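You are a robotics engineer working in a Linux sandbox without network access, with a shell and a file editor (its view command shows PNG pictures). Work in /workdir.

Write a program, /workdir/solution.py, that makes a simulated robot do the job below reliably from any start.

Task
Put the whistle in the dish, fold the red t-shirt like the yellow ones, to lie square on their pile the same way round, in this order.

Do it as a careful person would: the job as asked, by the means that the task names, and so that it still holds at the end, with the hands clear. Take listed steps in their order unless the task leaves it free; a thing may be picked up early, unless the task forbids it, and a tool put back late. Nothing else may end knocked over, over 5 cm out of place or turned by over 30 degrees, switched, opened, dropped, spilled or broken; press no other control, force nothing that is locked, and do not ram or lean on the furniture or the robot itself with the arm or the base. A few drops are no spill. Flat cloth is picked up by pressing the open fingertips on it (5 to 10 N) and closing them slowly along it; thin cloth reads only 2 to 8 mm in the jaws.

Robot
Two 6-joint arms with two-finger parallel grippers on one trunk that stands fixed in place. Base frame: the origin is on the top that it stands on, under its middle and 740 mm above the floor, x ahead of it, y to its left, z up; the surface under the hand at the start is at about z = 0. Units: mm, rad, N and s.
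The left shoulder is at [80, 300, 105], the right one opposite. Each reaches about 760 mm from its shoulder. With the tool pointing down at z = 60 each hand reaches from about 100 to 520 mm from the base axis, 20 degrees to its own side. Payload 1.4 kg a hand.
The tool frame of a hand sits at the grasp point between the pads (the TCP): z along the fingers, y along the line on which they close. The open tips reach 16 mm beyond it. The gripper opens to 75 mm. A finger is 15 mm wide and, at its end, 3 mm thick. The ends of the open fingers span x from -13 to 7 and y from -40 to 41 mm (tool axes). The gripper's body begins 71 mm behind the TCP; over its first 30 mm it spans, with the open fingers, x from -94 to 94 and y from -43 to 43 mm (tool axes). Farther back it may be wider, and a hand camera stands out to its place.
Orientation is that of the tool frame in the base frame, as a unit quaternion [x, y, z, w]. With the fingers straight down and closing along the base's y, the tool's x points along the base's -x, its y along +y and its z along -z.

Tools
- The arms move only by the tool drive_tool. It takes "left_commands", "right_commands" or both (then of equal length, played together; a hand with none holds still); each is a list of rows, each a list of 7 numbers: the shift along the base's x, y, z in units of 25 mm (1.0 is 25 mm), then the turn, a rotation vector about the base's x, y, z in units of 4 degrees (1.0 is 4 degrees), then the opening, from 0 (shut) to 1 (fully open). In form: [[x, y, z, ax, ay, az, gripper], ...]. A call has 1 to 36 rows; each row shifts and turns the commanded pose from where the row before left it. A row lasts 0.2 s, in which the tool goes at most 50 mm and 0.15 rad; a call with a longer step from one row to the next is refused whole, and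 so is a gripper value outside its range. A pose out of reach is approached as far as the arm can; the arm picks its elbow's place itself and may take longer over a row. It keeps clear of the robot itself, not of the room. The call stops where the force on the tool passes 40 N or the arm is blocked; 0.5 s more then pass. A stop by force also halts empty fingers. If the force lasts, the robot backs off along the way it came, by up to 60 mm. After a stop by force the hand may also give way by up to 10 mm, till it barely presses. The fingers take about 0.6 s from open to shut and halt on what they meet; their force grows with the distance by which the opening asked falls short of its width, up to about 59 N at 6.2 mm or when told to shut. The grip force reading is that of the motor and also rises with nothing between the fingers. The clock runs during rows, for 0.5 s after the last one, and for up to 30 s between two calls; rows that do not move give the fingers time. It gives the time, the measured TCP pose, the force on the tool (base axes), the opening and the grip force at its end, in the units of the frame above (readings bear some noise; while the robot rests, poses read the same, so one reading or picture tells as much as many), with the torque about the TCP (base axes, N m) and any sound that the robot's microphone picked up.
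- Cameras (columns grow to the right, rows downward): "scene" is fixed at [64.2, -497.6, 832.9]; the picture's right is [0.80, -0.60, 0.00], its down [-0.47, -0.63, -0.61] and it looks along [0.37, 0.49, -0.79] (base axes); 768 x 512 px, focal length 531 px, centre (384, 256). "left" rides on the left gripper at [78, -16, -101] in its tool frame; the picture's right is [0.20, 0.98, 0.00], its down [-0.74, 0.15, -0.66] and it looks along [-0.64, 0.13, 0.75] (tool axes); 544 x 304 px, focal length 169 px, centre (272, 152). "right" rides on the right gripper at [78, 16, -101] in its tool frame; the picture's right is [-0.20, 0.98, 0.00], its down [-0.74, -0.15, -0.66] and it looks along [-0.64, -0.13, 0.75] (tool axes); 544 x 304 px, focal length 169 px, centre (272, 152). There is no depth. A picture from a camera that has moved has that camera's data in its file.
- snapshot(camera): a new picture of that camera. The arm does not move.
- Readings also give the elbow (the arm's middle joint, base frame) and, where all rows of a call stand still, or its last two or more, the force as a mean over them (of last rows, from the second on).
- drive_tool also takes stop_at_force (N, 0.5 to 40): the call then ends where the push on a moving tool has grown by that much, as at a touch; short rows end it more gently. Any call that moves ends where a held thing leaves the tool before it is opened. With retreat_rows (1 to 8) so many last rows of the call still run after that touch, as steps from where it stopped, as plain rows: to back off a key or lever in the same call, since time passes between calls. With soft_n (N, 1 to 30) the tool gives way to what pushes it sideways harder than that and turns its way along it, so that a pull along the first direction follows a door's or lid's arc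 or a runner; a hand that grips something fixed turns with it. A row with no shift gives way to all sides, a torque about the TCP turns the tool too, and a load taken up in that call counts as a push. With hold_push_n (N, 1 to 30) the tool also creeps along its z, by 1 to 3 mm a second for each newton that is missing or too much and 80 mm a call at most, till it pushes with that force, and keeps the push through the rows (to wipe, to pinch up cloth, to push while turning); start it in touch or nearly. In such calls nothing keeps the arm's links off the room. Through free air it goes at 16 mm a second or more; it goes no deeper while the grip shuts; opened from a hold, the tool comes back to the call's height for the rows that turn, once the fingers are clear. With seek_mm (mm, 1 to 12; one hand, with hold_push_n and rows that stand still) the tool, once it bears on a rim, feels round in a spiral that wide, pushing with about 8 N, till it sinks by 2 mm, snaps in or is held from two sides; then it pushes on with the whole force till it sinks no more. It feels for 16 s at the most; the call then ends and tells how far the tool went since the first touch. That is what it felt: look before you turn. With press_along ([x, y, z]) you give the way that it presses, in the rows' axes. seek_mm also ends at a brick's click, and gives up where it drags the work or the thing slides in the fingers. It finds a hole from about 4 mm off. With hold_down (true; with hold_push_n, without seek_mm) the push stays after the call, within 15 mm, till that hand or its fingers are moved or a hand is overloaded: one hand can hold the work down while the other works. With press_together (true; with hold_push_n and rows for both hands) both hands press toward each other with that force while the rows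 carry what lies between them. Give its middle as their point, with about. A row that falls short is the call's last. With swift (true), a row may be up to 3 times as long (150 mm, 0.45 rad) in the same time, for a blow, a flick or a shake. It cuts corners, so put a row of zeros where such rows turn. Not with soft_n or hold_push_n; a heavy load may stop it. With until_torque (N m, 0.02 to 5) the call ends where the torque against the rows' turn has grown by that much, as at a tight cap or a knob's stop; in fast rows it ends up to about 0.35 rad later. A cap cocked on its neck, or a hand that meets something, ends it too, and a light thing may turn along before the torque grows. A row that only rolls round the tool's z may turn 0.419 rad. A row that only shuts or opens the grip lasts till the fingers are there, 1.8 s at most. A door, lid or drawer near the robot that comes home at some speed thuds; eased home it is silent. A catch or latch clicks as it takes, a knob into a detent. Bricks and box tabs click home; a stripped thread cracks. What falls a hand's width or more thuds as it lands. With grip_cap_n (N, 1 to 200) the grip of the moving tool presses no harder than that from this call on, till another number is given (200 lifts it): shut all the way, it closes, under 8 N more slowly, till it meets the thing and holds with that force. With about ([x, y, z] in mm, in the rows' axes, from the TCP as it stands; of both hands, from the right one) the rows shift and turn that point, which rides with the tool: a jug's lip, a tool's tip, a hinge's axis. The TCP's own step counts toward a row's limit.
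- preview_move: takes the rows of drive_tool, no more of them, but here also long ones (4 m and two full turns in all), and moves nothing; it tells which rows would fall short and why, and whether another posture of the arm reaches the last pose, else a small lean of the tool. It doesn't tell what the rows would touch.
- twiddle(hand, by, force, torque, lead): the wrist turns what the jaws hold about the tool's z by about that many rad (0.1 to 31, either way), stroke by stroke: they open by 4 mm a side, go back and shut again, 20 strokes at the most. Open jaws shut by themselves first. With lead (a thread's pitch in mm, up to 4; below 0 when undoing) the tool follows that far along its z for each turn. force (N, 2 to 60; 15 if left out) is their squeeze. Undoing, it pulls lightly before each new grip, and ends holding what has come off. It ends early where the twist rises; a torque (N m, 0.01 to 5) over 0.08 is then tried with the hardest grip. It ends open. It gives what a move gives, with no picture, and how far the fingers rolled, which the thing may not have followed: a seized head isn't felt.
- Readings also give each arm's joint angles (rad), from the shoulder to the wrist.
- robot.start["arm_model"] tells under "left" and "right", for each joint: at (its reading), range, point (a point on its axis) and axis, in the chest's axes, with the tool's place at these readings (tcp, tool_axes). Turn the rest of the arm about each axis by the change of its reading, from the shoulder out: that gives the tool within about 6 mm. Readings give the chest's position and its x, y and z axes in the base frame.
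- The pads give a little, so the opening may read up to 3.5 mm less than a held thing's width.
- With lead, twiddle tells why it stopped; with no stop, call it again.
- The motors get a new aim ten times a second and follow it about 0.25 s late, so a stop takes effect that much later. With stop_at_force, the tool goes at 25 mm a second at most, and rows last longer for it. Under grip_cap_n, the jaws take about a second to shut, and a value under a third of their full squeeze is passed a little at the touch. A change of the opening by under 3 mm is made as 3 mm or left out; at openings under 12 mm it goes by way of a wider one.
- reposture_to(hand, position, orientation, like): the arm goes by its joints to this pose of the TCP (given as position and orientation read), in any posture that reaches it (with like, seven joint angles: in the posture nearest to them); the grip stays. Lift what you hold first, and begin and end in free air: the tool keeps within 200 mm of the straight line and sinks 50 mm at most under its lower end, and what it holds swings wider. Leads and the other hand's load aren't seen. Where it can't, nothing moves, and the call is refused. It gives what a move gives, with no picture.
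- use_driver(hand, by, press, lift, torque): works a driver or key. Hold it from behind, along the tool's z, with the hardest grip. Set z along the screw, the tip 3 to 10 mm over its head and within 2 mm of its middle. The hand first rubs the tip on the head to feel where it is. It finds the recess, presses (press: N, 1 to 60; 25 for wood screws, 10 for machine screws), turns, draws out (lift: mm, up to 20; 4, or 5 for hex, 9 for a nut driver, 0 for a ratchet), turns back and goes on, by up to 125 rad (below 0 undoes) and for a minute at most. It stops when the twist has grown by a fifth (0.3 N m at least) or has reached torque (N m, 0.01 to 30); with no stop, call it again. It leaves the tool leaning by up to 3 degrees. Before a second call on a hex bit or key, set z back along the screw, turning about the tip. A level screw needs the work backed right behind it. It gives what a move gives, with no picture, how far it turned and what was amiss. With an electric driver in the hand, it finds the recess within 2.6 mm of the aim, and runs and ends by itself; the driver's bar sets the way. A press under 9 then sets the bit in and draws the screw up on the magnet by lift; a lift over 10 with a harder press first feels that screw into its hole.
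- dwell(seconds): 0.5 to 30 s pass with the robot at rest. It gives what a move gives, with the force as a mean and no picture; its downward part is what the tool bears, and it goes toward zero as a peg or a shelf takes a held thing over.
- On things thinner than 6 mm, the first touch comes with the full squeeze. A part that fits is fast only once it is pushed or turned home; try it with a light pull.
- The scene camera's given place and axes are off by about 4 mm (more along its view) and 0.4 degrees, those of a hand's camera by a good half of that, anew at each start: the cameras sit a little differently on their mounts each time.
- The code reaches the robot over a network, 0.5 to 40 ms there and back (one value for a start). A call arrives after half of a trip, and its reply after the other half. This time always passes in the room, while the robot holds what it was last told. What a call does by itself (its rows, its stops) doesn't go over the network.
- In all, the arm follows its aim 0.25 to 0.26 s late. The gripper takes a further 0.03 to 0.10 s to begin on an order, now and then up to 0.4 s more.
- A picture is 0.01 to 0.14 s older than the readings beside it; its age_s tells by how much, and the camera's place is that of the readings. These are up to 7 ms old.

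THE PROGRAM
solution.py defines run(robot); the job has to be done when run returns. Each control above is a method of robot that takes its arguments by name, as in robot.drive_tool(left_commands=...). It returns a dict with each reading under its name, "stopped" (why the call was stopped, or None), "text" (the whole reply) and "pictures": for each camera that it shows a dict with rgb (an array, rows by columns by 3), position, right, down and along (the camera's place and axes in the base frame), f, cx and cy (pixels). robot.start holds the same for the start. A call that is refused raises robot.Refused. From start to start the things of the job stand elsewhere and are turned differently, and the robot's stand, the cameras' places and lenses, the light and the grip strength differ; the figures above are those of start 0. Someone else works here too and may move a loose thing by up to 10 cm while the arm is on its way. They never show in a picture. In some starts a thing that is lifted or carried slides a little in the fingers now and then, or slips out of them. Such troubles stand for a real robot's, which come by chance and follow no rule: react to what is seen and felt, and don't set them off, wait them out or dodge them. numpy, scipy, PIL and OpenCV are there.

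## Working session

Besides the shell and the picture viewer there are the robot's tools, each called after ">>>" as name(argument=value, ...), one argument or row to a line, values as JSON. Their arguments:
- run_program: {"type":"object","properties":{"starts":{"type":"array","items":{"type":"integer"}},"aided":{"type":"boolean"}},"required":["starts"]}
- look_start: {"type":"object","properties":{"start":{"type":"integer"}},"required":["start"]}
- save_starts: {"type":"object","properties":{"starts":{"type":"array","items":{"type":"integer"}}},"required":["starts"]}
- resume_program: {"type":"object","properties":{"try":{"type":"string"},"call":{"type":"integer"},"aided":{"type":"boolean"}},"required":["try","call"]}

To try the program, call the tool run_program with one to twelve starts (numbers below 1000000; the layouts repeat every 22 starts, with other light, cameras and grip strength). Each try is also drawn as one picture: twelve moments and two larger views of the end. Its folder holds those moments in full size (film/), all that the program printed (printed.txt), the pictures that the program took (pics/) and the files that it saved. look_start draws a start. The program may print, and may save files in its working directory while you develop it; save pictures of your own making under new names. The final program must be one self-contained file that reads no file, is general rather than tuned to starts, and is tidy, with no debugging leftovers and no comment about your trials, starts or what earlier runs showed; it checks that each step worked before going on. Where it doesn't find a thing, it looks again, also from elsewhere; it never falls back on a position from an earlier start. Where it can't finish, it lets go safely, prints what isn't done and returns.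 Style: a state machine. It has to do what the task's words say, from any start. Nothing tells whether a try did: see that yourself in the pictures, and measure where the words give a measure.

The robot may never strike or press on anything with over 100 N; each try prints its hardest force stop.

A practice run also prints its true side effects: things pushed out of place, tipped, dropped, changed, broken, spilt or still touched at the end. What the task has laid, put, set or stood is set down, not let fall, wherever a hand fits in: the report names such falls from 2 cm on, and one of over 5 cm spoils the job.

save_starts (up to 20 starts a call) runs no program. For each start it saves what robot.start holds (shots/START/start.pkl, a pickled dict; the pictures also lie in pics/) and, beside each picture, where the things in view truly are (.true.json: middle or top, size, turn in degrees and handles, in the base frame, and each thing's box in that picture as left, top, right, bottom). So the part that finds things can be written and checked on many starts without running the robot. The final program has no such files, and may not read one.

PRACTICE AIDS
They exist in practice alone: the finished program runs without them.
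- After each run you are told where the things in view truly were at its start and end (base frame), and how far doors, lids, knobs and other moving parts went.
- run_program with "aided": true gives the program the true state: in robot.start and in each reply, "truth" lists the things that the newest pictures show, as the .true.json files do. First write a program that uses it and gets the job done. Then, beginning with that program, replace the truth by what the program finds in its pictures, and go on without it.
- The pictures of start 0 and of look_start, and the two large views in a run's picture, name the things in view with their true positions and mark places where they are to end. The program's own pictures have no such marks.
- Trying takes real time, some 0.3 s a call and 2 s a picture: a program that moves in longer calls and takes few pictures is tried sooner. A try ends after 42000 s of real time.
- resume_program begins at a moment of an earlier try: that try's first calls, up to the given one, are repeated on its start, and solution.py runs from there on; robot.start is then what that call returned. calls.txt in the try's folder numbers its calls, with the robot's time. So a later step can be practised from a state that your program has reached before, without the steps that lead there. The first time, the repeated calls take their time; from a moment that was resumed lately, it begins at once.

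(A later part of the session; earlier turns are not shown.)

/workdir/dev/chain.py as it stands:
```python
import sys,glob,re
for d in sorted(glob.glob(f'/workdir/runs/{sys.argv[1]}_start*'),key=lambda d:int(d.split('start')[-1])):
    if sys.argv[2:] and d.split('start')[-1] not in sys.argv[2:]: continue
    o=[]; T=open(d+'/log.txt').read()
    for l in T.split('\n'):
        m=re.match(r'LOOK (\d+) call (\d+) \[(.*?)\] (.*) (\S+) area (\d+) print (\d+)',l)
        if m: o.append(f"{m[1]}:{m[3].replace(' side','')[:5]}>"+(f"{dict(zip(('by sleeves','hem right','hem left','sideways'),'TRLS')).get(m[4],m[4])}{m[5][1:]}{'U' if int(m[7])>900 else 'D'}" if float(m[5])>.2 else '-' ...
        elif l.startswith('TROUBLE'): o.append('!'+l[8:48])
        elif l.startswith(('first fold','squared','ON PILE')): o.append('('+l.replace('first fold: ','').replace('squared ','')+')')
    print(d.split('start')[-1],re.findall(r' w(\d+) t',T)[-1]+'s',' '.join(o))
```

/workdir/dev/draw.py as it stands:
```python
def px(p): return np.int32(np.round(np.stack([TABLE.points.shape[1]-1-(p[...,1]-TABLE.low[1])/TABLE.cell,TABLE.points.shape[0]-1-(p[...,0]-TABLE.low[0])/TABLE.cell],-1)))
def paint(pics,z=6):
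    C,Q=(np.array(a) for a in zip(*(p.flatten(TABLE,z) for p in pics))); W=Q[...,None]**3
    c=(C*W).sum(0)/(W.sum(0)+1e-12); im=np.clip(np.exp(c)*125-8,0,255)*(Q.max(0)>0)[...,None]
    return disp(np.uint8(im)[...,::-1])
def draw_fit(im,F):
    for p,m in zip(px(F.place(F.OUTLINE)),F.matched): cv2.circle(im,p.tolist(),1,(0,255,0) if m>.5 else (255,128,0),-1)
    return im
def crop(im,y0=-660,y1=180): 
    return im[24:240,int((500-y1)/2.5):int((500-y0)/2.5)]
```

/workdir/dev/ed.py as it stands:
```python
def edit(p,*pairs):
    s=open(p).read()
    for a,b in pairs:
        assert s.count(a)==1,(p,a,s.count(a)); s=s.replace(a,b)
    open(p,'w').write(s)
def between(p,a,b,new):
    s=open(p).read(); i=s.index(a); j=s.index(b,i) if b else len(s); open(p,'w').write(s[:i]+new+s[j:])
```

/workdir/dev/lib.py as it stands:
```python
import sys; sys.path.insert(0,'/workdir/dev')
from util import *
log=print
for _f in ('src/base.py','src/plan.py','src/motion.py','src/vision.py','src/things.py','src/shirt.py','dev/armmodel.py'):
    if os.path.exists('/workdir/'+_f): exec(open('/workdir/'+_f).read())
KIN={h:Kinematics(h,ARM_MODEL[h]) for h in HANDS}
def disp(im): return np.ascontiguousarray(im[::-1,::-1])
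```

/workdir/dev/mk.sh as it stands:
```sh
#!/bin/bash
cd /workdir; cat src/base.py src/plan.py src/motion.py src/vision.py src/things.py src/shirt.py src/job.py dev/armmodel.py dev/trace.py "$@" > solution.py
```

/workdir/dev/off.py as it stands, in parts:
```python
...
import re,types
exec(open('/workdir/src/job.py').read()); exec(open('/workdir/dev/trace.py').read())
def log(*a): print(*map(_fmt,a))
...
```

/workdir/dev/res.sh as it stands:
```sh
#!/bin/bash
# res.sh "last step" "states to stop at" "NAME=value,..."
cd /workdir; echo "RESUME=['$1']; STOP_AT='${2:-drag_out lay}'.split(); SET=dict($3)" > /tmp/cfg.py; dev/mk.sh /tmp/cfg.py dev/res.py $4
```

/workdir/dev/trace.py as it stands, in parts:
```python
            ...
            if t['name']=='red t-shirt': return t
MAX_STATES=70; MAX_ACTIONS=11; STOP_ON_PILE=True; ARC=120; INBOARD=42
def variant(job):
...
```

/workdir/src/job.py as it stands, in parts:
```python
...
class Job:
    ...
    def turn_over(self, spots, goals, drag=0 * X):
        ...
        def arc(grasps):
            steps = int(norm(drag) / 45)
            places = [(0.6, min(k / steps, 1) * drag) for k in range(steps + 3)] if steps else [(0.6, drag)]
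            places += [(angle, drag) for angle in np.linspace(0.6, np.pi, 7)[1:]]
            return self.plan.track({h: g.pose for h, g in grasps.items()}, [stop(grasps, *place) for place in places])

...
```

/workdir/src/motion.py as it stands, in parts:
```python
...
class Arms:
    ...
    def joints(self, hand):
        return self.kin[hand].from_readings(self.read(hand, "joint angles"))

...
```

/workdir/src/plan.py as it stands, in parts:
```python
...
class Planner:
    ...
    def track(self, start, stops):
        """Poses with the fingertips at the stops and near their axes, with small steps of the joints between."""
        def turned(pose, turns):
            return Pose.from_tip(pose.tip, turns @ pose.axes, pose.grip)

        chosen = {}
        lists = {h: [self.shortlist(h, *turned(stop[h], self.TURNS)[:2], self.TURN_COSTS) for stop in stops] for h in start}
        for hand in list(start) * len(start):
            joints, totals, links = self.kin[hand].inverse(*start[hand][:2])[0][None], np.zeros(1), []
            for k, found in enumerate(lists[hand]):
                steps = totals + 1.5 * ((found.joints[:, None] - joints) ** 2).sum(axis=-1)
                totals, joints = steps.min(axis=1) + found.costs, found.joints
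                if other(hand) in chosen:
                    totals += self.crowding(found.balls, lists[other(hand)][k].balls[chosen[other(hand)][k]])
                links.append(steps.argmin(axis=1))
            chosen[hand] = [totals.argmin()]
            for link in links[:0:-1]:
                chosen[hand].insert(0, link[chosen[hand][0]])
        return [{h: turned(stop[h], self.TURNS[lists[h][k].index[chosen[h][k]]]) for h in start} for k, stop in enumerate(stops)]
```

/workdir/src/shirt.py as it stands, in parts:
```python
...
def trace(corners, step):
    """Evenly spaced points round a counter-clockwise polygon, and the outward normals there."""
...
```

View /workdir/dev/m1.png

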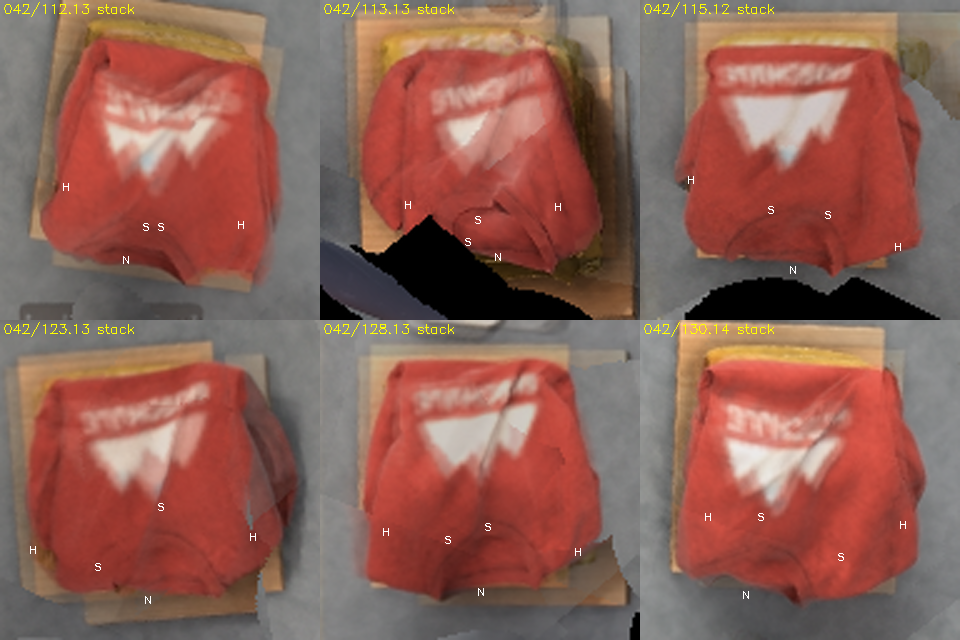

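View /workdir/dev/m0.png

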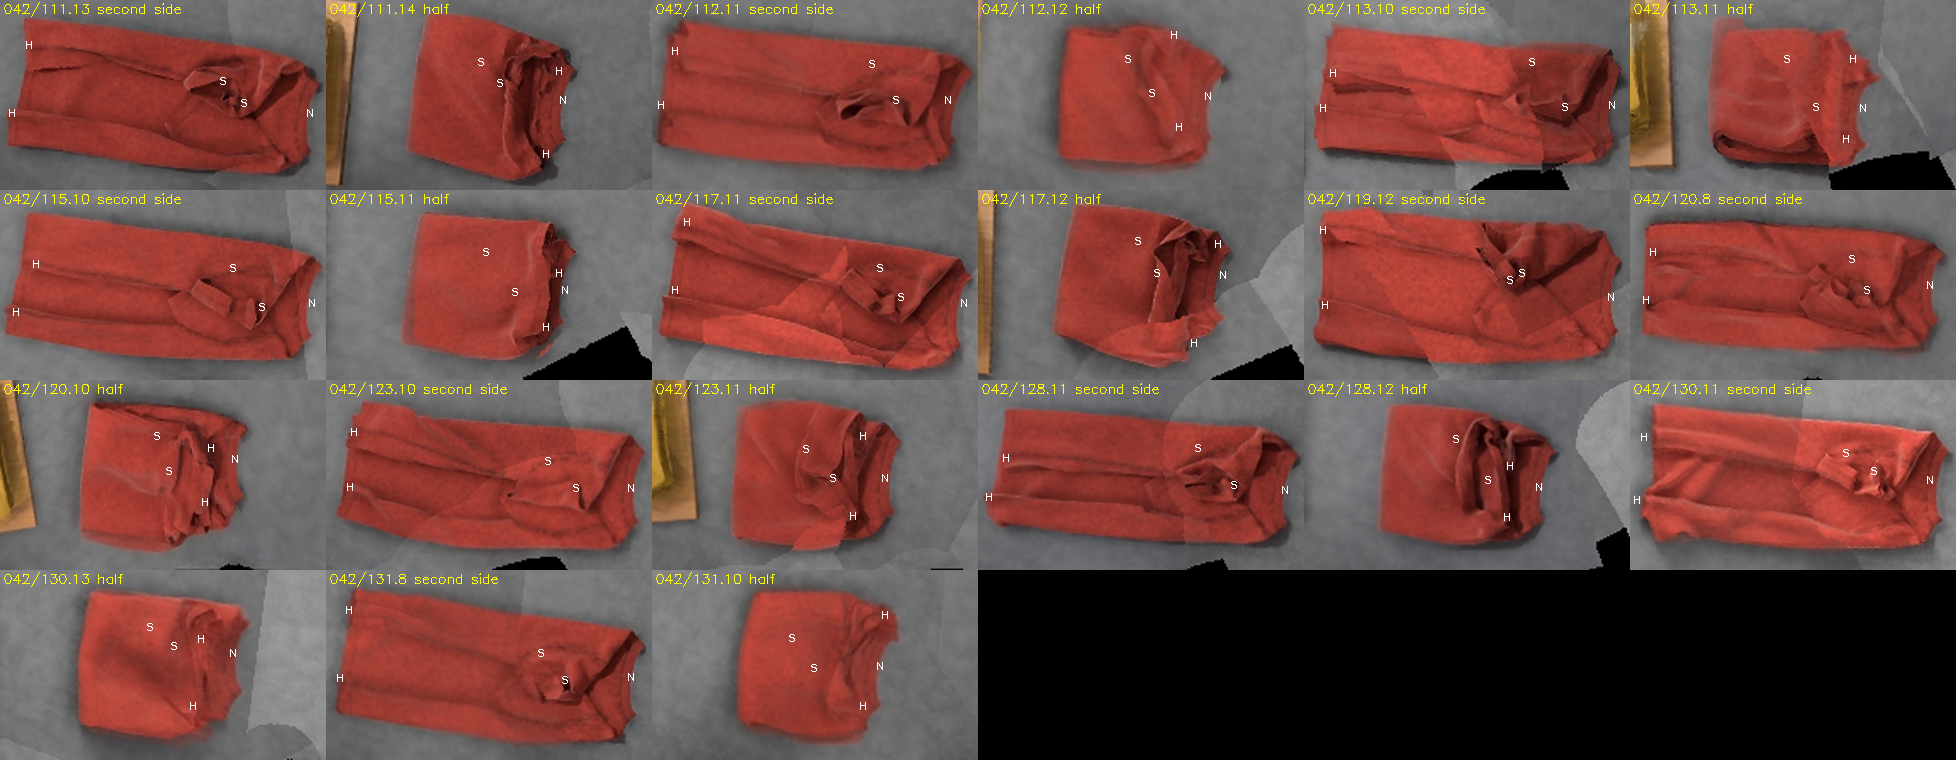

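```bash
cd /workdir && export PYTHONDONTWRITEBYTECODE=1 && PYTHONPATH=dev python3 - <<'E'
from ed import *
edit('src/plan.py',("steps = totals + 1.5 * ((found.joints[:, None] - joints) ** 2).sum(axis=-1)","strides = ((found.joints[:, None] - joints) ** 2).sum(axis=-1)\n                steps = totals + 1.5 * strides + 4 * np.minimum(strides, 1) ** 2"))
edit('src/job.py',("np.linspace(0.6, np.pi, 7)[1:]","np.linspace(0.6, np.pi, 9)[1:]"))
edit('dev/trace.py',("MAX_STATES=70; MAX_ACTIONS=11","MAX_STATES=80; MAX_ACTIONS=13"))
E
dev/res.sh "second side" "" "INBOARD=45,ARC=120"; for p in 255,109 262,140 285,209 305,284; do echo $p; PILE=$p STEP=10 python3 dev/mock.py; done; PILE=255,109 python3 dev/mock.py;  PILE=305,284 python3 dev/mock.py; grep -c . /tmp/mock/log.txt; grep TROUBLE /tmp/mock/log.txt
```

```text
255,109
MOCK step 10 call 27: arms 30 (row 9/27) pile 42 self 9
262,140
MOCK step 11 call 52: arms 20 (row 1/26) pile 65 self 86
285,209
305,284
MOCK step 10 call 178: arms 29 (row 13/27) pile 40 self 11
361
```

>>> run_program(
  starts=[132,133,134,135,136,138,141,142,144,146,152,153],
  aided=true,
)

```text
start 132: the program ran to its end; ended at 441 s after 272 calls; force stops 0; side effects: none; picture: runs/043_start132/film.png
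truly, at the start (base frame, mm): whistle middle [472.0, 152.0, 11.0], turned 66.0 degrees; dish top [505.0, 248.0, 4.0], turned -170.0 degrees; red t-shirt middle [394.0, -366.0, 28.0], its own corners (two of the hem, then the upper outer ends) [[420.0, -312.0, 36.0], [419.0, -369.0, 1.0], [364.0, -412.0, 1.0], [396.0, -258.0, 15.0]], the middle of its top edge [337.0, -343.0, 2.0], 20% lying open; folded yellow t-shirt middle [282.0, 242.0, 39.0], turned 86.0 degrees; folded yellow t-shirt middle [279.0, 248.0, 18.0], turned 86.0 degrees; dish middle [505.0, 248.0, 9.0], turned -170.0 degrees; laundry board middle [281.0, 244.0, 4.0], turned 86.0 degrees
truly, at the end (base frame, mm): whistle middle [497.0, 249.0, 15.0], turned 9.0 degrees; dish top [505.0, 248.0, 4.0], turned -170.0 degrees; red t-shirt middle [272.0, -193.0, 7.0], its own corners (two of the hem, then the upper outer ends) [[380.0, 24.0, 2.0], [174.0, 31.0, 27.0], [278.0, -291.0, 11.0], [472.0, -320.0, 11.0]], the middle of its top edge [225.0, -383.0, 2.0], 71% lying open
truly, parts that move: bedside lamp switch slides from 0 (shut) to 2 (open) mm: -0 at the start, -0 to -0 on the way, -0 at the end
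Not done: the red t-shirt does not lie neatly folded on the pile.

start 133: the program ran to its end; ended at 406 s after 276 calls; force stops 0; side effects: none; picture: runs/043_start133/film.png
truly, at the start (base frame, mm): whistle middle [507.0, 156.0, 11.0], turned 118.0 degrees; dish top [514.0, 308.0, 4.0], turned 95.0 degrees; red t-shirt middle [316.0, -334.0, 28.0], its own corners (two of the hem, then the upper outer ends) [[316.0, -274.0, 36.0], [340.0, -325.0, 1.0], [311.0, -388.0, 1.0], [270.0, -237.0, 15.0]], the middle of its top edge [256.0, -339.0, 2.0], 20% lying open; folded yellow t-shirt middle [280.0, 222.0, 39.0], turned 84.0 degrees; dish middle [514.0, 308.0, 9.0], turned 95.0 degrees; folded yellow t-shirt middle [278.0, 230.0, 18.0], turned 84.0 degrees; laundry board middle [279.0, 224.0, 4.0], turned 84.0 degrees
truly, at the end (base frame, mm): whistle middle [519.0, 313.0, 15.0], turned -84.0 degrees; dish top [514.0, 308.0, 4.0], turned 95.0 degrees; red t-shirt middle [315.0, 201.0, 61.0], its own corners (two of the hem, then the upper outer ends) [[266.0, 100.0, 8.0], [288.0, 286.0, 56.0], [267.0, 210.0, 51.0], [238.0, 194.0, 51.0]], the middle of its top edge [192.0, 259.0, 55.0], 34% lying open; folded yellow t-shirt middle [281.0, 222.0, 39.0], turned 85.0 degrees
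truly, parts that move: bedside lamp switch slides from 0 (shut) to 2 (open) mm: -0 at the start, -0 to -0 on the way, -0 at the end
Not done: the red t-shirt does not lie neatly folded on the pile.

start 134: the program ran to its end; ended at 324 s after 209 calls; force stops 0; side effects: none; picture: runs/043_start134/film.png
truly, at the start (base frame, mm): whistle middle [513.0, 158.0, 11.0], turned 81.0 degrees; dish top [521.0, 288.0, 4.0], turned 81.0 degrees; red t-shirt middle [371.0, -285.0, 28.0], its own corners (two of the hem, then the upper outer ends) [[361.0, -226.0, 36.0], [393.0, -272.0, 1.0], [374.0, -339.0, 1.0], [310.0, -196.0, 15.0]], the middle of its top edge [312.0, -300.0, 2.0], 20% lying open; folded yellow t-shirt middle [292.0, 261.0, 39.0], turned 83.0 degrees; folded yellow t-shirt middle [290.0, 271.0, 18.0], turned 82.0 degrees; laundry board middle [291.0, 263.0, 4.0], turned 82.0 degrees; dish middle [521.0, 288.0, 9.0], turned 81.0 degrees
truly, at the end (base frame, mm): whistle middle [522.0, 295.0, 15.0], turned 84.0 degrees; dish top [518.0, 288.0, 4.0], turned 81.0 degrees; red t-shirt middle [319.0, 258.0, 62.0], its own corners (two of the hem, then the upper outer ends) [[227.0, 152.0, 11.0], [328.0, 366.0, 57.0], [298.0, 270.0, 58.0], [256.0, 234.0, 51.0]], the middle of its top edge [204.0, 323.0, 55.0], 34% lying open; folded yellow t-shirt middle [292.0, 261.0, 39.0], turned 83.0 degrees
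truly, parts that move: bedside lamp switch slides from 0 (shut) to 2 (open) mm: -0 at the start, -0 to -0 on the way, -0 at the end
Not done: the red t-shirt does not lie neatly folded on the pile.

start 135: the program ran to its end; ended at 410 s after 282 calls; force stops 0; side effects: none; picture: runs/043_start135/film.png
truly, at the start (base frame, mm): whistle middle [435.0, 11.0, 11.0], turned 66.0 degrees; dish top [466.0, 142.0, 4.0], turned 92.0 degrees; red t-shirt middle [318.0, -468.0, 28.0], its own corners (two of the hem, then the upper outer ends) [[312.0, -408.0, 36.0], [341.0, -457.0, 1.0], [317.0, -523.0, 1.0], [263.0, -375.0, 15.0]], the middle of its top edge [258.0, -478.0, 2.0], 20% lying open; dish middle [466.0, 142.0, 9.0], turned 92.0 degrees; folded yellow t-shirt middle [262.0, 121.0, 39.0], turned 92.0 degrees; folded yellow t-shirt middle [256.0, 123.0, 18.0], turned 91.0 degrees; laundry board middle [261.0, 123.0, 4.0], turned 92.0 degrees
truly, at the end (base frame, mm): whistle middle [474.0, 159.0, 15.0], turned 91.0 degrees; dish top [466.0, 142.0, 4.0], turned 92.0 degrees; red t-shirt middle [341.0, -378.0, 12.0], its own corners (two of the hem, then the upper outer ends) [[295.0, -298.0, 31.0], [299.0, -198.0, 3.0], [376.0, -178.0, 7.0], [319.0, -630.0, 6.0]], the middle of its top edge [316.0, -399.0, 39.0], 48% lying open
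Not done: the red t-shirt does not lie neatly folded on the pile.

start 136: the program ran to its end; ended at 390 s after 251 calls; force stops 0; side effects: none; picture: runs/043_start136/film.png
truly, at the start (base frame, mm): whistle middle [488.0, 130.0, 11.0], turned 105.0 degrees; dish top [506.0, 265.0, 4.0], turned -18.0 degrees; red t-shirt middle [401.0, -391.0, 28.0], its own corners (two of the hem, then the upper outer ends) [[405.0, -331.0, 36.0], [426.0, -384.0, 1.0], [391.0, -445.0, 1.0], [363.0, -290.0, 15.0]], the middle of its top edge [341.0, -391.0, 2.0], 20% lying open; dish middle [506.0, 265.0, 9.0], turned -18.0 degrees; folded yellow t-shirt middle [289.0, 207.0, 39.0], turned 91.0 degrees; folded yellow t-shirt middle [285.0, 209.0, 18.0], turned 90.0 degrees; laundry board middle [288.0, 208.0, 4.0], turned 91.0 degrees
truly, at the end (base frame, mm): whistle middle [520.0, 260.0, 15.0], turned 159.0 degrees; dish top [506.0, 265.0, 4.0], turned -18.0 degrees; red t-shirt middle [277.0, -172.0, 9.0], its own corners (two of the hem, then the upper outer ends) [[370.0, 30.0, 2.0], [214.0, 63.0, 9.0], [317.0, -242.0, 19.0], [314.0, -281.0, 1.0]], the middle of its top edge [195.0, -367.0, 16.0], 65% lying open; folded yellow t-shirt middle [289.0, 207.0, 39.0], turned 91.0 degrees
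truly, parts that move: bedside lamp switch slides from 0 (shut) to 2 (open) mm: -0 at the start, -0 to -0 on the way, -0 at the end
Not done: the red t-shirt does not lie neatly folded on the pile.

start 138: the program ran to its end; ended at 376 s after 241 calls; force stops 0; side effects: none; picture: runs/043_start138/film.png
truly, at the start (base frame, mm): whistle middle [499.0, 132.0, 11.0], turned 83.0 degrees; dish top [516.0, 255.0, 4.0], turned 113.0 degrees; red t-shirt middle [355.0, -298.0, 28.0], its own corners (two of the hem, then the upper outer ends) [[345.0, -239.0, 36.0], [377.0, -286.0, 1.0], [357.0, -352.0, 1.0], [295.0, -209.0, 15.0]], the middle of its top edge [296.0, -312.0, 2.0], 20% lying open; folded yellow t-shirt middle [288.0, 255.0, 39.0], turned 92.0 degrees; folded yellow t-shirt middle [282.0, 256.0, 18.0], turned 92.0 degrees; laundry board middle [286.0, 256.0, 4.0], turned 92.0 degrees; dish middle [516.0, 255.0, 9.0], turned 113.0 degrees
truly, at the end (base frame, mm): whistle middle [516.0, 257.0, 15.0], turned -68.0 degrees; dish top [516.0, 255.0, 4.0], turned 113.0 degrees; red t-shirt middle [328.0, -392.0, 20.0], its own corners (two of the hem, then the upper outer ends) [[364.0, -315.0, 2.0], [364.0, -506.0, 1.0], [338.0, -377.0, 1.0], [263.0, -259.0, 1.0]], the middle of its top edge [390.0, -318.0, 6.0], 32% lying open; folded yellow t-shirt middle [288.0, 255.0, 39.0], turned 92.0 degrees
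truly, parts that move: bedside lamp switch slides from 0 (shut) to 2 (open) mm: -0 at the start, -0 to -0 on the way, -0 at the end
Not done: the red t-shirt does not lie neatly folded on the pile.

start 141: the program ran to its end; ended at 348 s after 227 calls; force stops 0; side effects: none; picture: runs/043_start141/film.png
truly, at the start (base frame, mm): whistle middle [445.0, 59.0, 11.0], turned 94.0 degrees; dish top [462.0, 223.0, 4.0], turned 87.0 degrees; red t-shirt middle [304.0, -411.0, 28.0], its own corners (two of the hem, then the upper outer ends) [[321.0, -353.0, 36.0], [330.0, -409.0, 1.0], [283.0, -461.0, 1.0], [288.0, -304.0, 15.0]], the middle of its top edge [245.0, -398.0, 2.0], 20% lying open; dish middle [462.0, 223.0, 9.0], turned 87.0 degrees; folded yellow t-shirt middle [255.0, 109.0, 39.0], turned 84.0 degrees; folded yellow t-shirt middle [253.0, 117.0, 18.0], turned 83.0 degrees; laundry board middle [254.0, 111.0, 4.0], turned 83.0 degrees
truly, at the end (base frame, mm): whistle middle [461.0, 213.0, 15.0], turned -91.0 degrees; dish top [462.0, 223.0, 4.0], turned 87.0 degrees; red t-shirt middle [346.0, -394.0, 13.0], its own corners (two of the hem, then the upper outer ends) [[331.0, -658.0, 21.0], [294.0, -370.0, 24.0], [365.0, -184.0, 14.0], [345.0, -338.0, 26.0]], the middle of its top edge [367.0, -278.0, 20.0], 35% lying open
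truly, parts that move: bedside lamp switch slides from 0 (shut) to 2 (open) mm: -0 at the start, -0 to -0 on the way, -0 at the end
Not done: the red t-shirt does not lie neatly folded on the pile.

start 142: the program ran to its end; ended at 378 s after 239 calls; force stops 0; side effects: none; picture: runs/043_start142/film.png
truly, at the start (base frame, mm): whistle middle [526.0, 52.0, 11.0], turned 97.0 degrees; dish top [504.0, 218.0, 4.0], turned -99.0 degrees; red t-shirt middle [339.0, -436.0, 28.0], its own corners (two of the hem, then the upper outer ends) [[346.0, -376.0, 36.0], [364.0, -431.0, 1.0], [326.0, -489.0, 1.0], [306.0, -333.0, 15.0]], the middle of its top edge [278.0, -433.0, 2.0], 20% lying open; dish middle [504.0, 218.0, 9.0], turned -99.0 degrees; folded yellow t-shirt middle [281.0, 125.0, 39.0], turned 100.0 degrees; folded yellow t-shirt middle [276.0, 122.0, 18.0], turned 99.0 degrees; laundry board middle [279.0, 126.0, 4.0], turned 99.0 degrees
truly, at the end (base frame, mm): whistle middle [509.0, 215.0, 15.0], turned 83.0 degrees; dish top [504.0, 218.0, 4.0], turned -99.0 degrees; red t-shirt middle [237.0, -181.0, 14.0], its own corners (two of the hem, then the upper outer ends) [[167.0, -239.0, 40.0], [309.0, -239.0, 25.0], [231.0, -214.0, 17.0], [287.0, -199.0, 6.0]], the middle of its top edge [237.0, -318.0, 2.0], 32% lying open
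truly, parts that move: bedside lamp switch slides from 0 (shut) to 2 (open) mm: -0 at the start, -0 to -0 on the way, -0 at the end
Not done: the red t-shirt does not lie neatly folded on the pile.

start 144: the program ran to its end; ended at 358 s after 238 calls; force stops 0; side effects: none; picture: runs/043_start144/film.png
truly, at the start (base frame, mm): whistle middle [523.0, 129.0, 11.0], turned 111.0 degrees; dish top [512.0, 253.0, 4.0], turned -5.0 degrees; red t-shirt middle [373.0, -298.0, 28.0], its own corners (two of the hem, then the upper outer ends) [[383.0, -239.0, 36.0], [398.0, -294.0, 1.0], [357.0, -350.0, 1.0], [345.0, -194.0, 15.0]], the middle of its top edge [312.0, -292.0, 2.0], 20% lying open; folded yellow t-shirt middle [288.0, 210.0, 39.0], turned 96.0 degrees; folded yellow t-shirt middle [283.0, 209.0, 18.0], turned 95.0 degrees; dish middle [512.0, 253.0, 9.0], turned -5.0 degrees; laundry board middle [287.0, 212.0, 4.0], turned 96.0 degrees
truly, at the end (base frame, mm): whistle middle [509.0, 251.0, 15.0], turned 177.0 degrees; dish top [513.0, 255.0, 4.0], turned -5.0 degrees; red t-shirt middle [321.0, 215.0, 58.0], its own corners (two of the hem, then the upper outer ends) [[267.0, 58.0, 10.0], [273.0, 298.0, 46.0], [267.0, 258.0, 53.0], [283.0, 222.0, 56.0]], the middle of its top edge [203.0, 205.0, 51.0], 35% lying open; folded yellow t-shirt middle [296.0, 207.0, 39.0], turned 100.0 degrees
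truly, parts that move: bedside lamp switch slides from 0 (shut) to 2 (open) mm: -0 at the start, -0 to -0 on the way, -0 at the end
Not done: the red t-shirt does not lie neatly folded on the pile.

start 146: the program ran to its end; ended at 353 s after 226 calls; force stops 0; side effects: none; picture: runs/043_start146/film.png
truly, at the start (base frame, mm): whistle middle [481.0, 145.0, 11.0], turned 117.0 degrees; dish top [509.0, 265.0, 4.0], turned 18.0 degrees; red t-shirt middle [352.0, -320.0, 28.0], its own corners (two of the hem, then the upper outer ends) [[348.0, -260.0, 36.0], [375.0, -310.0, 1.0], [348.0, -374.0, 1.0], [301.0, -225.0, 15.0]], the middle of its top edge [292.0, -328.0, 2.0], 20% lying open; folded yellow t-shirt middle [292.0, 208.0, 39.0], turned 87.0 degrees; dish middle [509.0, 265.0, 9.0], turned 18.0 degrees; folded yellow t-shirt middle [289.0, 214.0, 18.0], turned 86.0 degrees; laundry board middle [291.0, 210.0, 4.0], turned 86.0 degrees
truly, at the end (base frame, mm): whistle middle [512.0, 270.0, 15.0], turned -165.0 degrees; dish top [509.0, 265.0, 4.0], turned 18.0 degrees; red t-shirt middle [307.0, 203.0, 64.0], its own corners (two of the hem, then the upper outer ends) [[238.0, 105.0, 14.0], [271.0, 305.0, 42.0], [253.0, 213.0, 61.0], [252.0, 214.0, 63.0]], the middle of its top edge [199.0, 217.0, 51.0], 31% lying open; folded yellow t-shirt middle [301.0, 203.0, 39.0], turned 91.0 degrees
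truly, parts that move: bedside lamp switch slides from 0 (shut) to 2 (open) mm: -0 at the start, -0 to -0 on the way, -0 at the end
Not done: the red t-shirt does not lie neatly folded on the pile.

start 152: the program ran to its end; ended at 364 s after 227 calls; force stops 0; side effects: none; picture: runs/043_start152/film.png
truly, at the start (base frame, mm): whistle middle [525.0, 163.0, 11.0], turned 112.0 degrees; dish top [531.0, 320.0, 4.0], turned 90.0 degrees; red t-shirt middle [366.0, -228.0, 28.0], its own corners (two of the hem, then the upper outer ends) [[368.0, -168.0, 36.0], [391.0, -220.0, 1.0], [358.0, -282.0, 1.0], [324.0, -129.0, 15.0]], the middle of its top edge [306.0, -230.0, 2.0], 20% lying open; folded yellow t-shirt middle [309.0, 268.0, 39.0], turned 88.0 degrees; folded yellow t-shirt middle [306.0, 273.0, 18.0], turned 88.0 degrees; laundry board middle [308.0, 269.0, 4.0], turned 88.0 degrees; dish middle [531.0, 320.0, 9.0], turned 90.0 degrees
truly, at the end (base frame, mm): whistle middle [532.0, 327.0, 15.0], turned -87.0 degrees; dish top [531.0, 320.0, 4.0], turned 90.0 degrees; red t-shirt middle [335.0, 287.0, 59.0], its own corners (two of the hem, then the upper outer ends) [[267.0, 182.0, 68.0], [335.0, 382.0, 8.0], [292.0, 308.0, 64.0], [243.0, 279.0, 51.0]], the middle of its top edge [201.0, 305.0, 51.0], 35% lying open; folded yellow t-shirt middle [311.0, 266.0, 39.0], turned 90.0 degrees
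truly, parts that move: bedside lamp switch slides from 0 (shut) to 2 (open) mm: -0 at the start, -0 to -0 on the way, -0 at the end
Not done: the red t-shirt does not lie neatly folded on the pile.

start 153: the program ran to its end; ended at 317 s after 206 calls; force stops 0; side effects: none; picture: runs/043_start153/film.png
truly, at the start (base frame, mm): whistle middle [483.0, 165.0, 11.0], turned 97.0 degrees; dish top [510.0, 302.0, 4.0], turned 168.0 degrees; red t-shirt middle [359.0, -272.0, 28.0], its own corners (two of the hem, then the upper outer ends) [[376.0, -214.0, 36.0], [385.0, -271.0, 1.0], [338.0, -322.0, 1.0], [343.0, -165.0, 15.0]], the middle of its top edge [300.0, -259.0, 2.0], 20% lying open; folded yellow t-shirt middle [292.0, 282.0, 39.0], turned 92.0 degrees; folded yellow t-shirt middle [286.0, 284.0, 18.0], turned 91.0 degrees; laundry board middle [291.0, 284.0, 4.0], turned 92.0 degrees; dish middle [510.0, 302.0, 9.0], turned 168.0 degrees
truly, at the end (base frame, mm): whistle middle [523.0, 301.0, 15.0], turned -13.0 degrees; dish top [510.0, 302.0, 4.0], turned 168.0 degrees; red t-shirt middle [306.0, 287.0, 57.0], its own corners (two of the hem, then the upper outer ends) [[253.0, 136.0, 12.0], [287.0, 376.0, 25.0], [272.0, 312.0, 57.0], [208.0, 255.0, 57.0]], the middle of its top edge [175.0, 330.0, 48.0], 38% lying open
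truly, parts that move: bedside lamp switch slides from 0 (shut) to 2 (open) mm: -0 at the start, -0 to -0 on the way, -0 at the end
Not done: the red t-shirt does not lie neatly folded on the pile.
```

```bash
cd /workdir && mkdir -p dev/old/src_043 && cp src/*.py dev/old/src_043/
```

```text
(no output)
```

```bash
cd /workdir && export PYTHONDONTWRITEBYTECODE=1 && python3 dev/chain.py 043; grep -h -o 'INBOARD.*' runs/043_*/log.txt | tr '\n' ';'; grep TROUBLE runs/043_*/log.txt | cut -c1-170; R=70 SC=2.3 COLS=3 python3 dev/late.py 043 stack && cp dev/m0.png dev/m1.png && RY=96 R=56 SC=1.7 COLS=6 python3 dev/late.py 043 'second|half'; grep squared runs/043_*/log.txt | cut -c10-
```

```text
132 4621s !the whistle is not in the jaws @ 1:>- 2:drag>- 3:ends>L.67D 4:side>S.53U 5:diago>L.67D !a hand is empty @grasp>take>check_hold 6:diago>L.66D !a hand is empty @grasp>take>check_hold 7:diago>L.66D 8:side>S.48U 9:diago>L.34D 10:drag>L.29U 11:ends>L.38U 12:drag>R.21U 13:drag>- 14:ends>T.82U 15:diago>L.90D 16:side>S.79U
133 4352s !the whistle is not in the jaws @ 1:>- 2:drag>L.21U !a hand is empty @grasp>take>check_hold 3:drag>L.23U 4:drag>- 5:ends>R.76U 6:sleev>T.86D 7:diago>L.64D 8:side>S.86D 9:side>S.88U 10:first>S.86D (collar 77 hem 240 108638) 11:secon>- (<227,-220 83d 424x178> [9.61,2.24] 0.96) 12:half>- (<234,-129 93d 221x198> [8.21,7.90] 0.93) !stopped in row 15 (left hand): the held  13:half>- (<231,-132 92d 218x202> [9.84,6.23] 0.91) (ON PILE <282,211 -15d 226x218> <268,217 -8d 215x203> [[26,-4.79],[-30,24],[-2.93,4.16],[-1.12,33]] [11.05,48] 0.94 True) 14:stack>-
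134 3607s 1:>- 2:drag>- 3:drag>- 4:ends>T.79D 5:diago>L.74D 6:side>S.82D 7:side>S.86U 8:first>S.78D (collar 82 hem 231 108000) 9:secon>- (<225,-227 85d 429x179> [7.86,2.56] 0.98) 10:half>- (<237,-95 90d 226x196> [9.50,2.00] 0.94) (ON PILE <308,263 -18d 227x216> <293,256 -9d 213x194> [[27,5.73],[-31,39],[0.70,-12.98],[-4.00,20]] [11.57,16.67] 0.95 True) 11:stack>-
135 3955s 1:>- 2:drag>- 3:drag>L.41D 4:ends>L.72D 5:side>L.59D 6:side>R.25D 7:drag>- 8:ends>L.81D 9:side>S.86U 10:first>S.72D (collar 83 hem 214 104744) 11:secon>- (<238,-245 83d 415x190> [16.46,4.63] 0.97) 12:half>- (<250,-168 81d 250x212> [10.60,4.02] 0.91) 13:drag>- 14:drag>R.40U
136 4312s 1:>- 2:drag>L.28D 3:ends>L.70D 4:side>S.57U 5:diago>L.88D 6:side>S.62U 7:diago>L.89D 8:side>S.73U 9:diago>L.86D 10:side>S.71U 11:diago>L.75D 12:side>S.83U 13:first>S.47D (collar 83 hem 228 93175) 14:side>L.61U
138 3912s 1:>- 2:drag>- 3:drag>- 4:ends>L.41D 5:drag>L.34D 6:ends>R.87D 7:sleev>T.83D 8:diago>L.87D 9:side>S.84D 10:side>S.83D 11:first>S.85D (collar 74 hem 245 106281) 12:secon>- (<239,-223 87d 415x173> [15.28,7.84] 0.96) 13:half>- (<227,-104 84d 247x194> [7.78,1.98] 0.94) 14:drag>-
141 3572s 1:>- 2:drag>- 3:drag>- 4:drag>R.31D 5:ends>L.81D 6:side>S.85U 7:first>S.78D (collar 92 hem 229 104594) 8:secon>S.32D (<245,-283 82d 414x206> [11.37,8.13] 0.96) 9:drag>- 10:drag>- 11:drag>- 12:drag>- 13:drag>- 14:drag>-
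142 3996s !a place is out of reach @close_look>astr 1:>- 2:drag>- 3:drag>- 4:drag>- 5:drag>- 6:drag>- 7:ends>L.87U 8:side>S.79D 9:side>S.73U 10:diago>L.79D 11:side>S.87U 12:first>S.70D (collar 74 hem 240 101275) 13:secon>- (<244,-260 90d 411x198> [14.50,12.00] 0.93) 14:half>- (<244,-196 90d 244x198> [12,4.50] 0.95)
144 4319s 1:>- 2:drag>- 3:ends>- 4:drag>- 5:ends>R.72D 6:sleev>T.73U 7:diago>L.63D 8:side>S.85U 9:first>S.80D (collar 81 hem 241 108750) 10:secon>- (<228,-229 88d 423x186> [10.74,2.41] 0.95) 11:half>- (<254,-90 89d 218x206> [7.92,10.82] 0.95) (ON PILE <299,212 7d 205x241> <282,211 5d 223x187> [[1.05,30],[-24,23],[-32,30],[9.35,23]] [21,60] 0.93 True) 12:stack>-
146 4084s 1:>- 2:drag>- 3:ends>L.47D 4:side>L.24U 5:drag>- 6:ends>L.84D 7:side>S.78U 8:first>S.84D (collar 95 hem 245 111925) 9:secon>- (<244,-222 84d 423x193> [9.99,4.47] 0.96) 10:half>- (<260,-102 86d 217x207> [10.97,4.71] 0.96) (ON PILE <307,190 -7d 206x241> <298,206 -6d 218x189> [[3.12,9.24],[-25,14.26],[-19.38,38],[-2.75,43]] [19.75,21] 0.90 True) 11:stack>-
152 3856s 1:>- 2:drag>- 3:drag>- 4:ends>R.82U 5:sleev>T.84D 6:diago>L.70D 7:side>S.89D 8:side>S.89U 9:first>S.87D (collar 98 hem 235 109550) 10:secon>- (<236,-227 86d 420x182> [12.14,7.15] 0.97) 11:half>- (<233,-106 87d 235x211> [10.73,4.35] 0.93) (ON PILE <328,290 0d 236x221> <319,281 0d 220x175> [[12.75,25],[-4.75,25],[-4.75,7.75],[12.75,7.75]] [12,12] 0.93 True) 12:stack>-
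153 3222s 1:>- 2:drag>- 3:ends>R.33D 4:drag>- 5:ends>L.76D 6:side>S.87D 7:side>S.87D 8:first>S.83D (collar 80 hem 245 108919) 9:secon>- (<248,-227 87d 421x179> [15.66,8.83] 0.98) 10:half>- (<249,-86 90d 224x203> [12.00,9.50] 0.95) (ON PILE <289,281 -14d 232x239> <296,276 0d 220x190> [[21,-1.21],[-24,55],[34,-10.92],[-37,45]] [9.81,12.23] 0.92 True) 11:stack>-
INBOARD 45 ARC 150;INBOARD 45 ARC 150;INBOARD 45 ARC 150;INBOARD 37 ARC 100;INBOARD 45 ARC 150;INBOARD 37 ARC 100;INBOARD 37 ARC 150;INBOARD 37 ARC 100;INBOARD 45 ARC 150;INBOARD 45 ARC 150;INBOARD 37 ARC 100;INBOARD 37 ARC 150;runs/043_start132/log.txt:TROUBLE the whistle is not in the jaws @
runs/043_start132/log.txt:TROUBLE a hand is empty @grasp>take>check_hold
runs/043_start132/log.txt:TROUBLE a hand is empty @grasp>take>check_hold
runs/043_start133/log.txt:TROUBLE the whistle is not in the jaws @
runs/043_start133/log.txt:TROUBLE a hand is empty @grasp>take>check_hold
runs/043_start133/log.txt:TROUBLE stopped in row 15 (left hand): the held thing left the tool; the commanded pose is now the measured one @grasp>take>play
runs/043_start142/log.txt:TROUBLE a place is out of reach @close_look>astride>shortlist left [248,-777,24] [[0.30,0.80,0.60],[0.90,0,-0.50],[-0.40,0.60,-0.70]]
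start133/log.txt:squared <227,-220 83d 424x178> [9.61,2.24] 0.96
start133/log.txt:squared <234,-129 93d 221x198> [8.21,7.90] 0.93
start133/log.txt:squared <231,-132 92d 218x202> [9.84,6.23] 0.91
start134/log.txt:squared <225,-227 85d 429x179> [7.86,2.56] 0.98
start134/log.txt:squared <237,-95 90d 226x196> [9.50,2.00] 0.94
start135/log.txt:squared <238,-245 83d 415x190> [16.46,4.63] 0.97
start135/log.txt:squared <250,-168 81d 250x212> [10.60,4.02] 0.91
start138/log.txt:squared <239,-223 87d 415x173> [15.28,7.84] 0.96
start138/log.txt:squared <227,-104 84d 247x194> [7.78,1.98] 0.94
start141/log.txt:squared <245,-283 82d 414x206> [11.37,8.13] 0.96
start142/log.txt:squared <244,-260 90d 411x198> [14.50,12.00] 0.93
start142/log.txt:squared <244,-196 90d 244x198> [12,4.50] 0.95
start144/log.txt:squared <228,-229 88d 423x186> [10.74,2.41] 0.95
start144/log.txt:squared <254,-90 89d 218x206> [7.92,10.82] 0.95
start146/log.txt:squared <244,-222 84d 423x193> [9.99,4.47] 0.96
start146/log.txt:squared <260,-102 86d 217x207> [10.97,4.71] 0.96
start152/log.txt:squared <236,-227 86d 420x182> [12.14,7.15] 0.97
start152/log.txt:squared <233,-106 87d 235x211> [10.73,4.35] 0.93
start153/log.txt:squared <248,-227 87d 421x179> [15.66,8.83] 0.98
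start153/log.txt:squared <249,-86 90d 224x203> [12.00,9.50] 0.95
```

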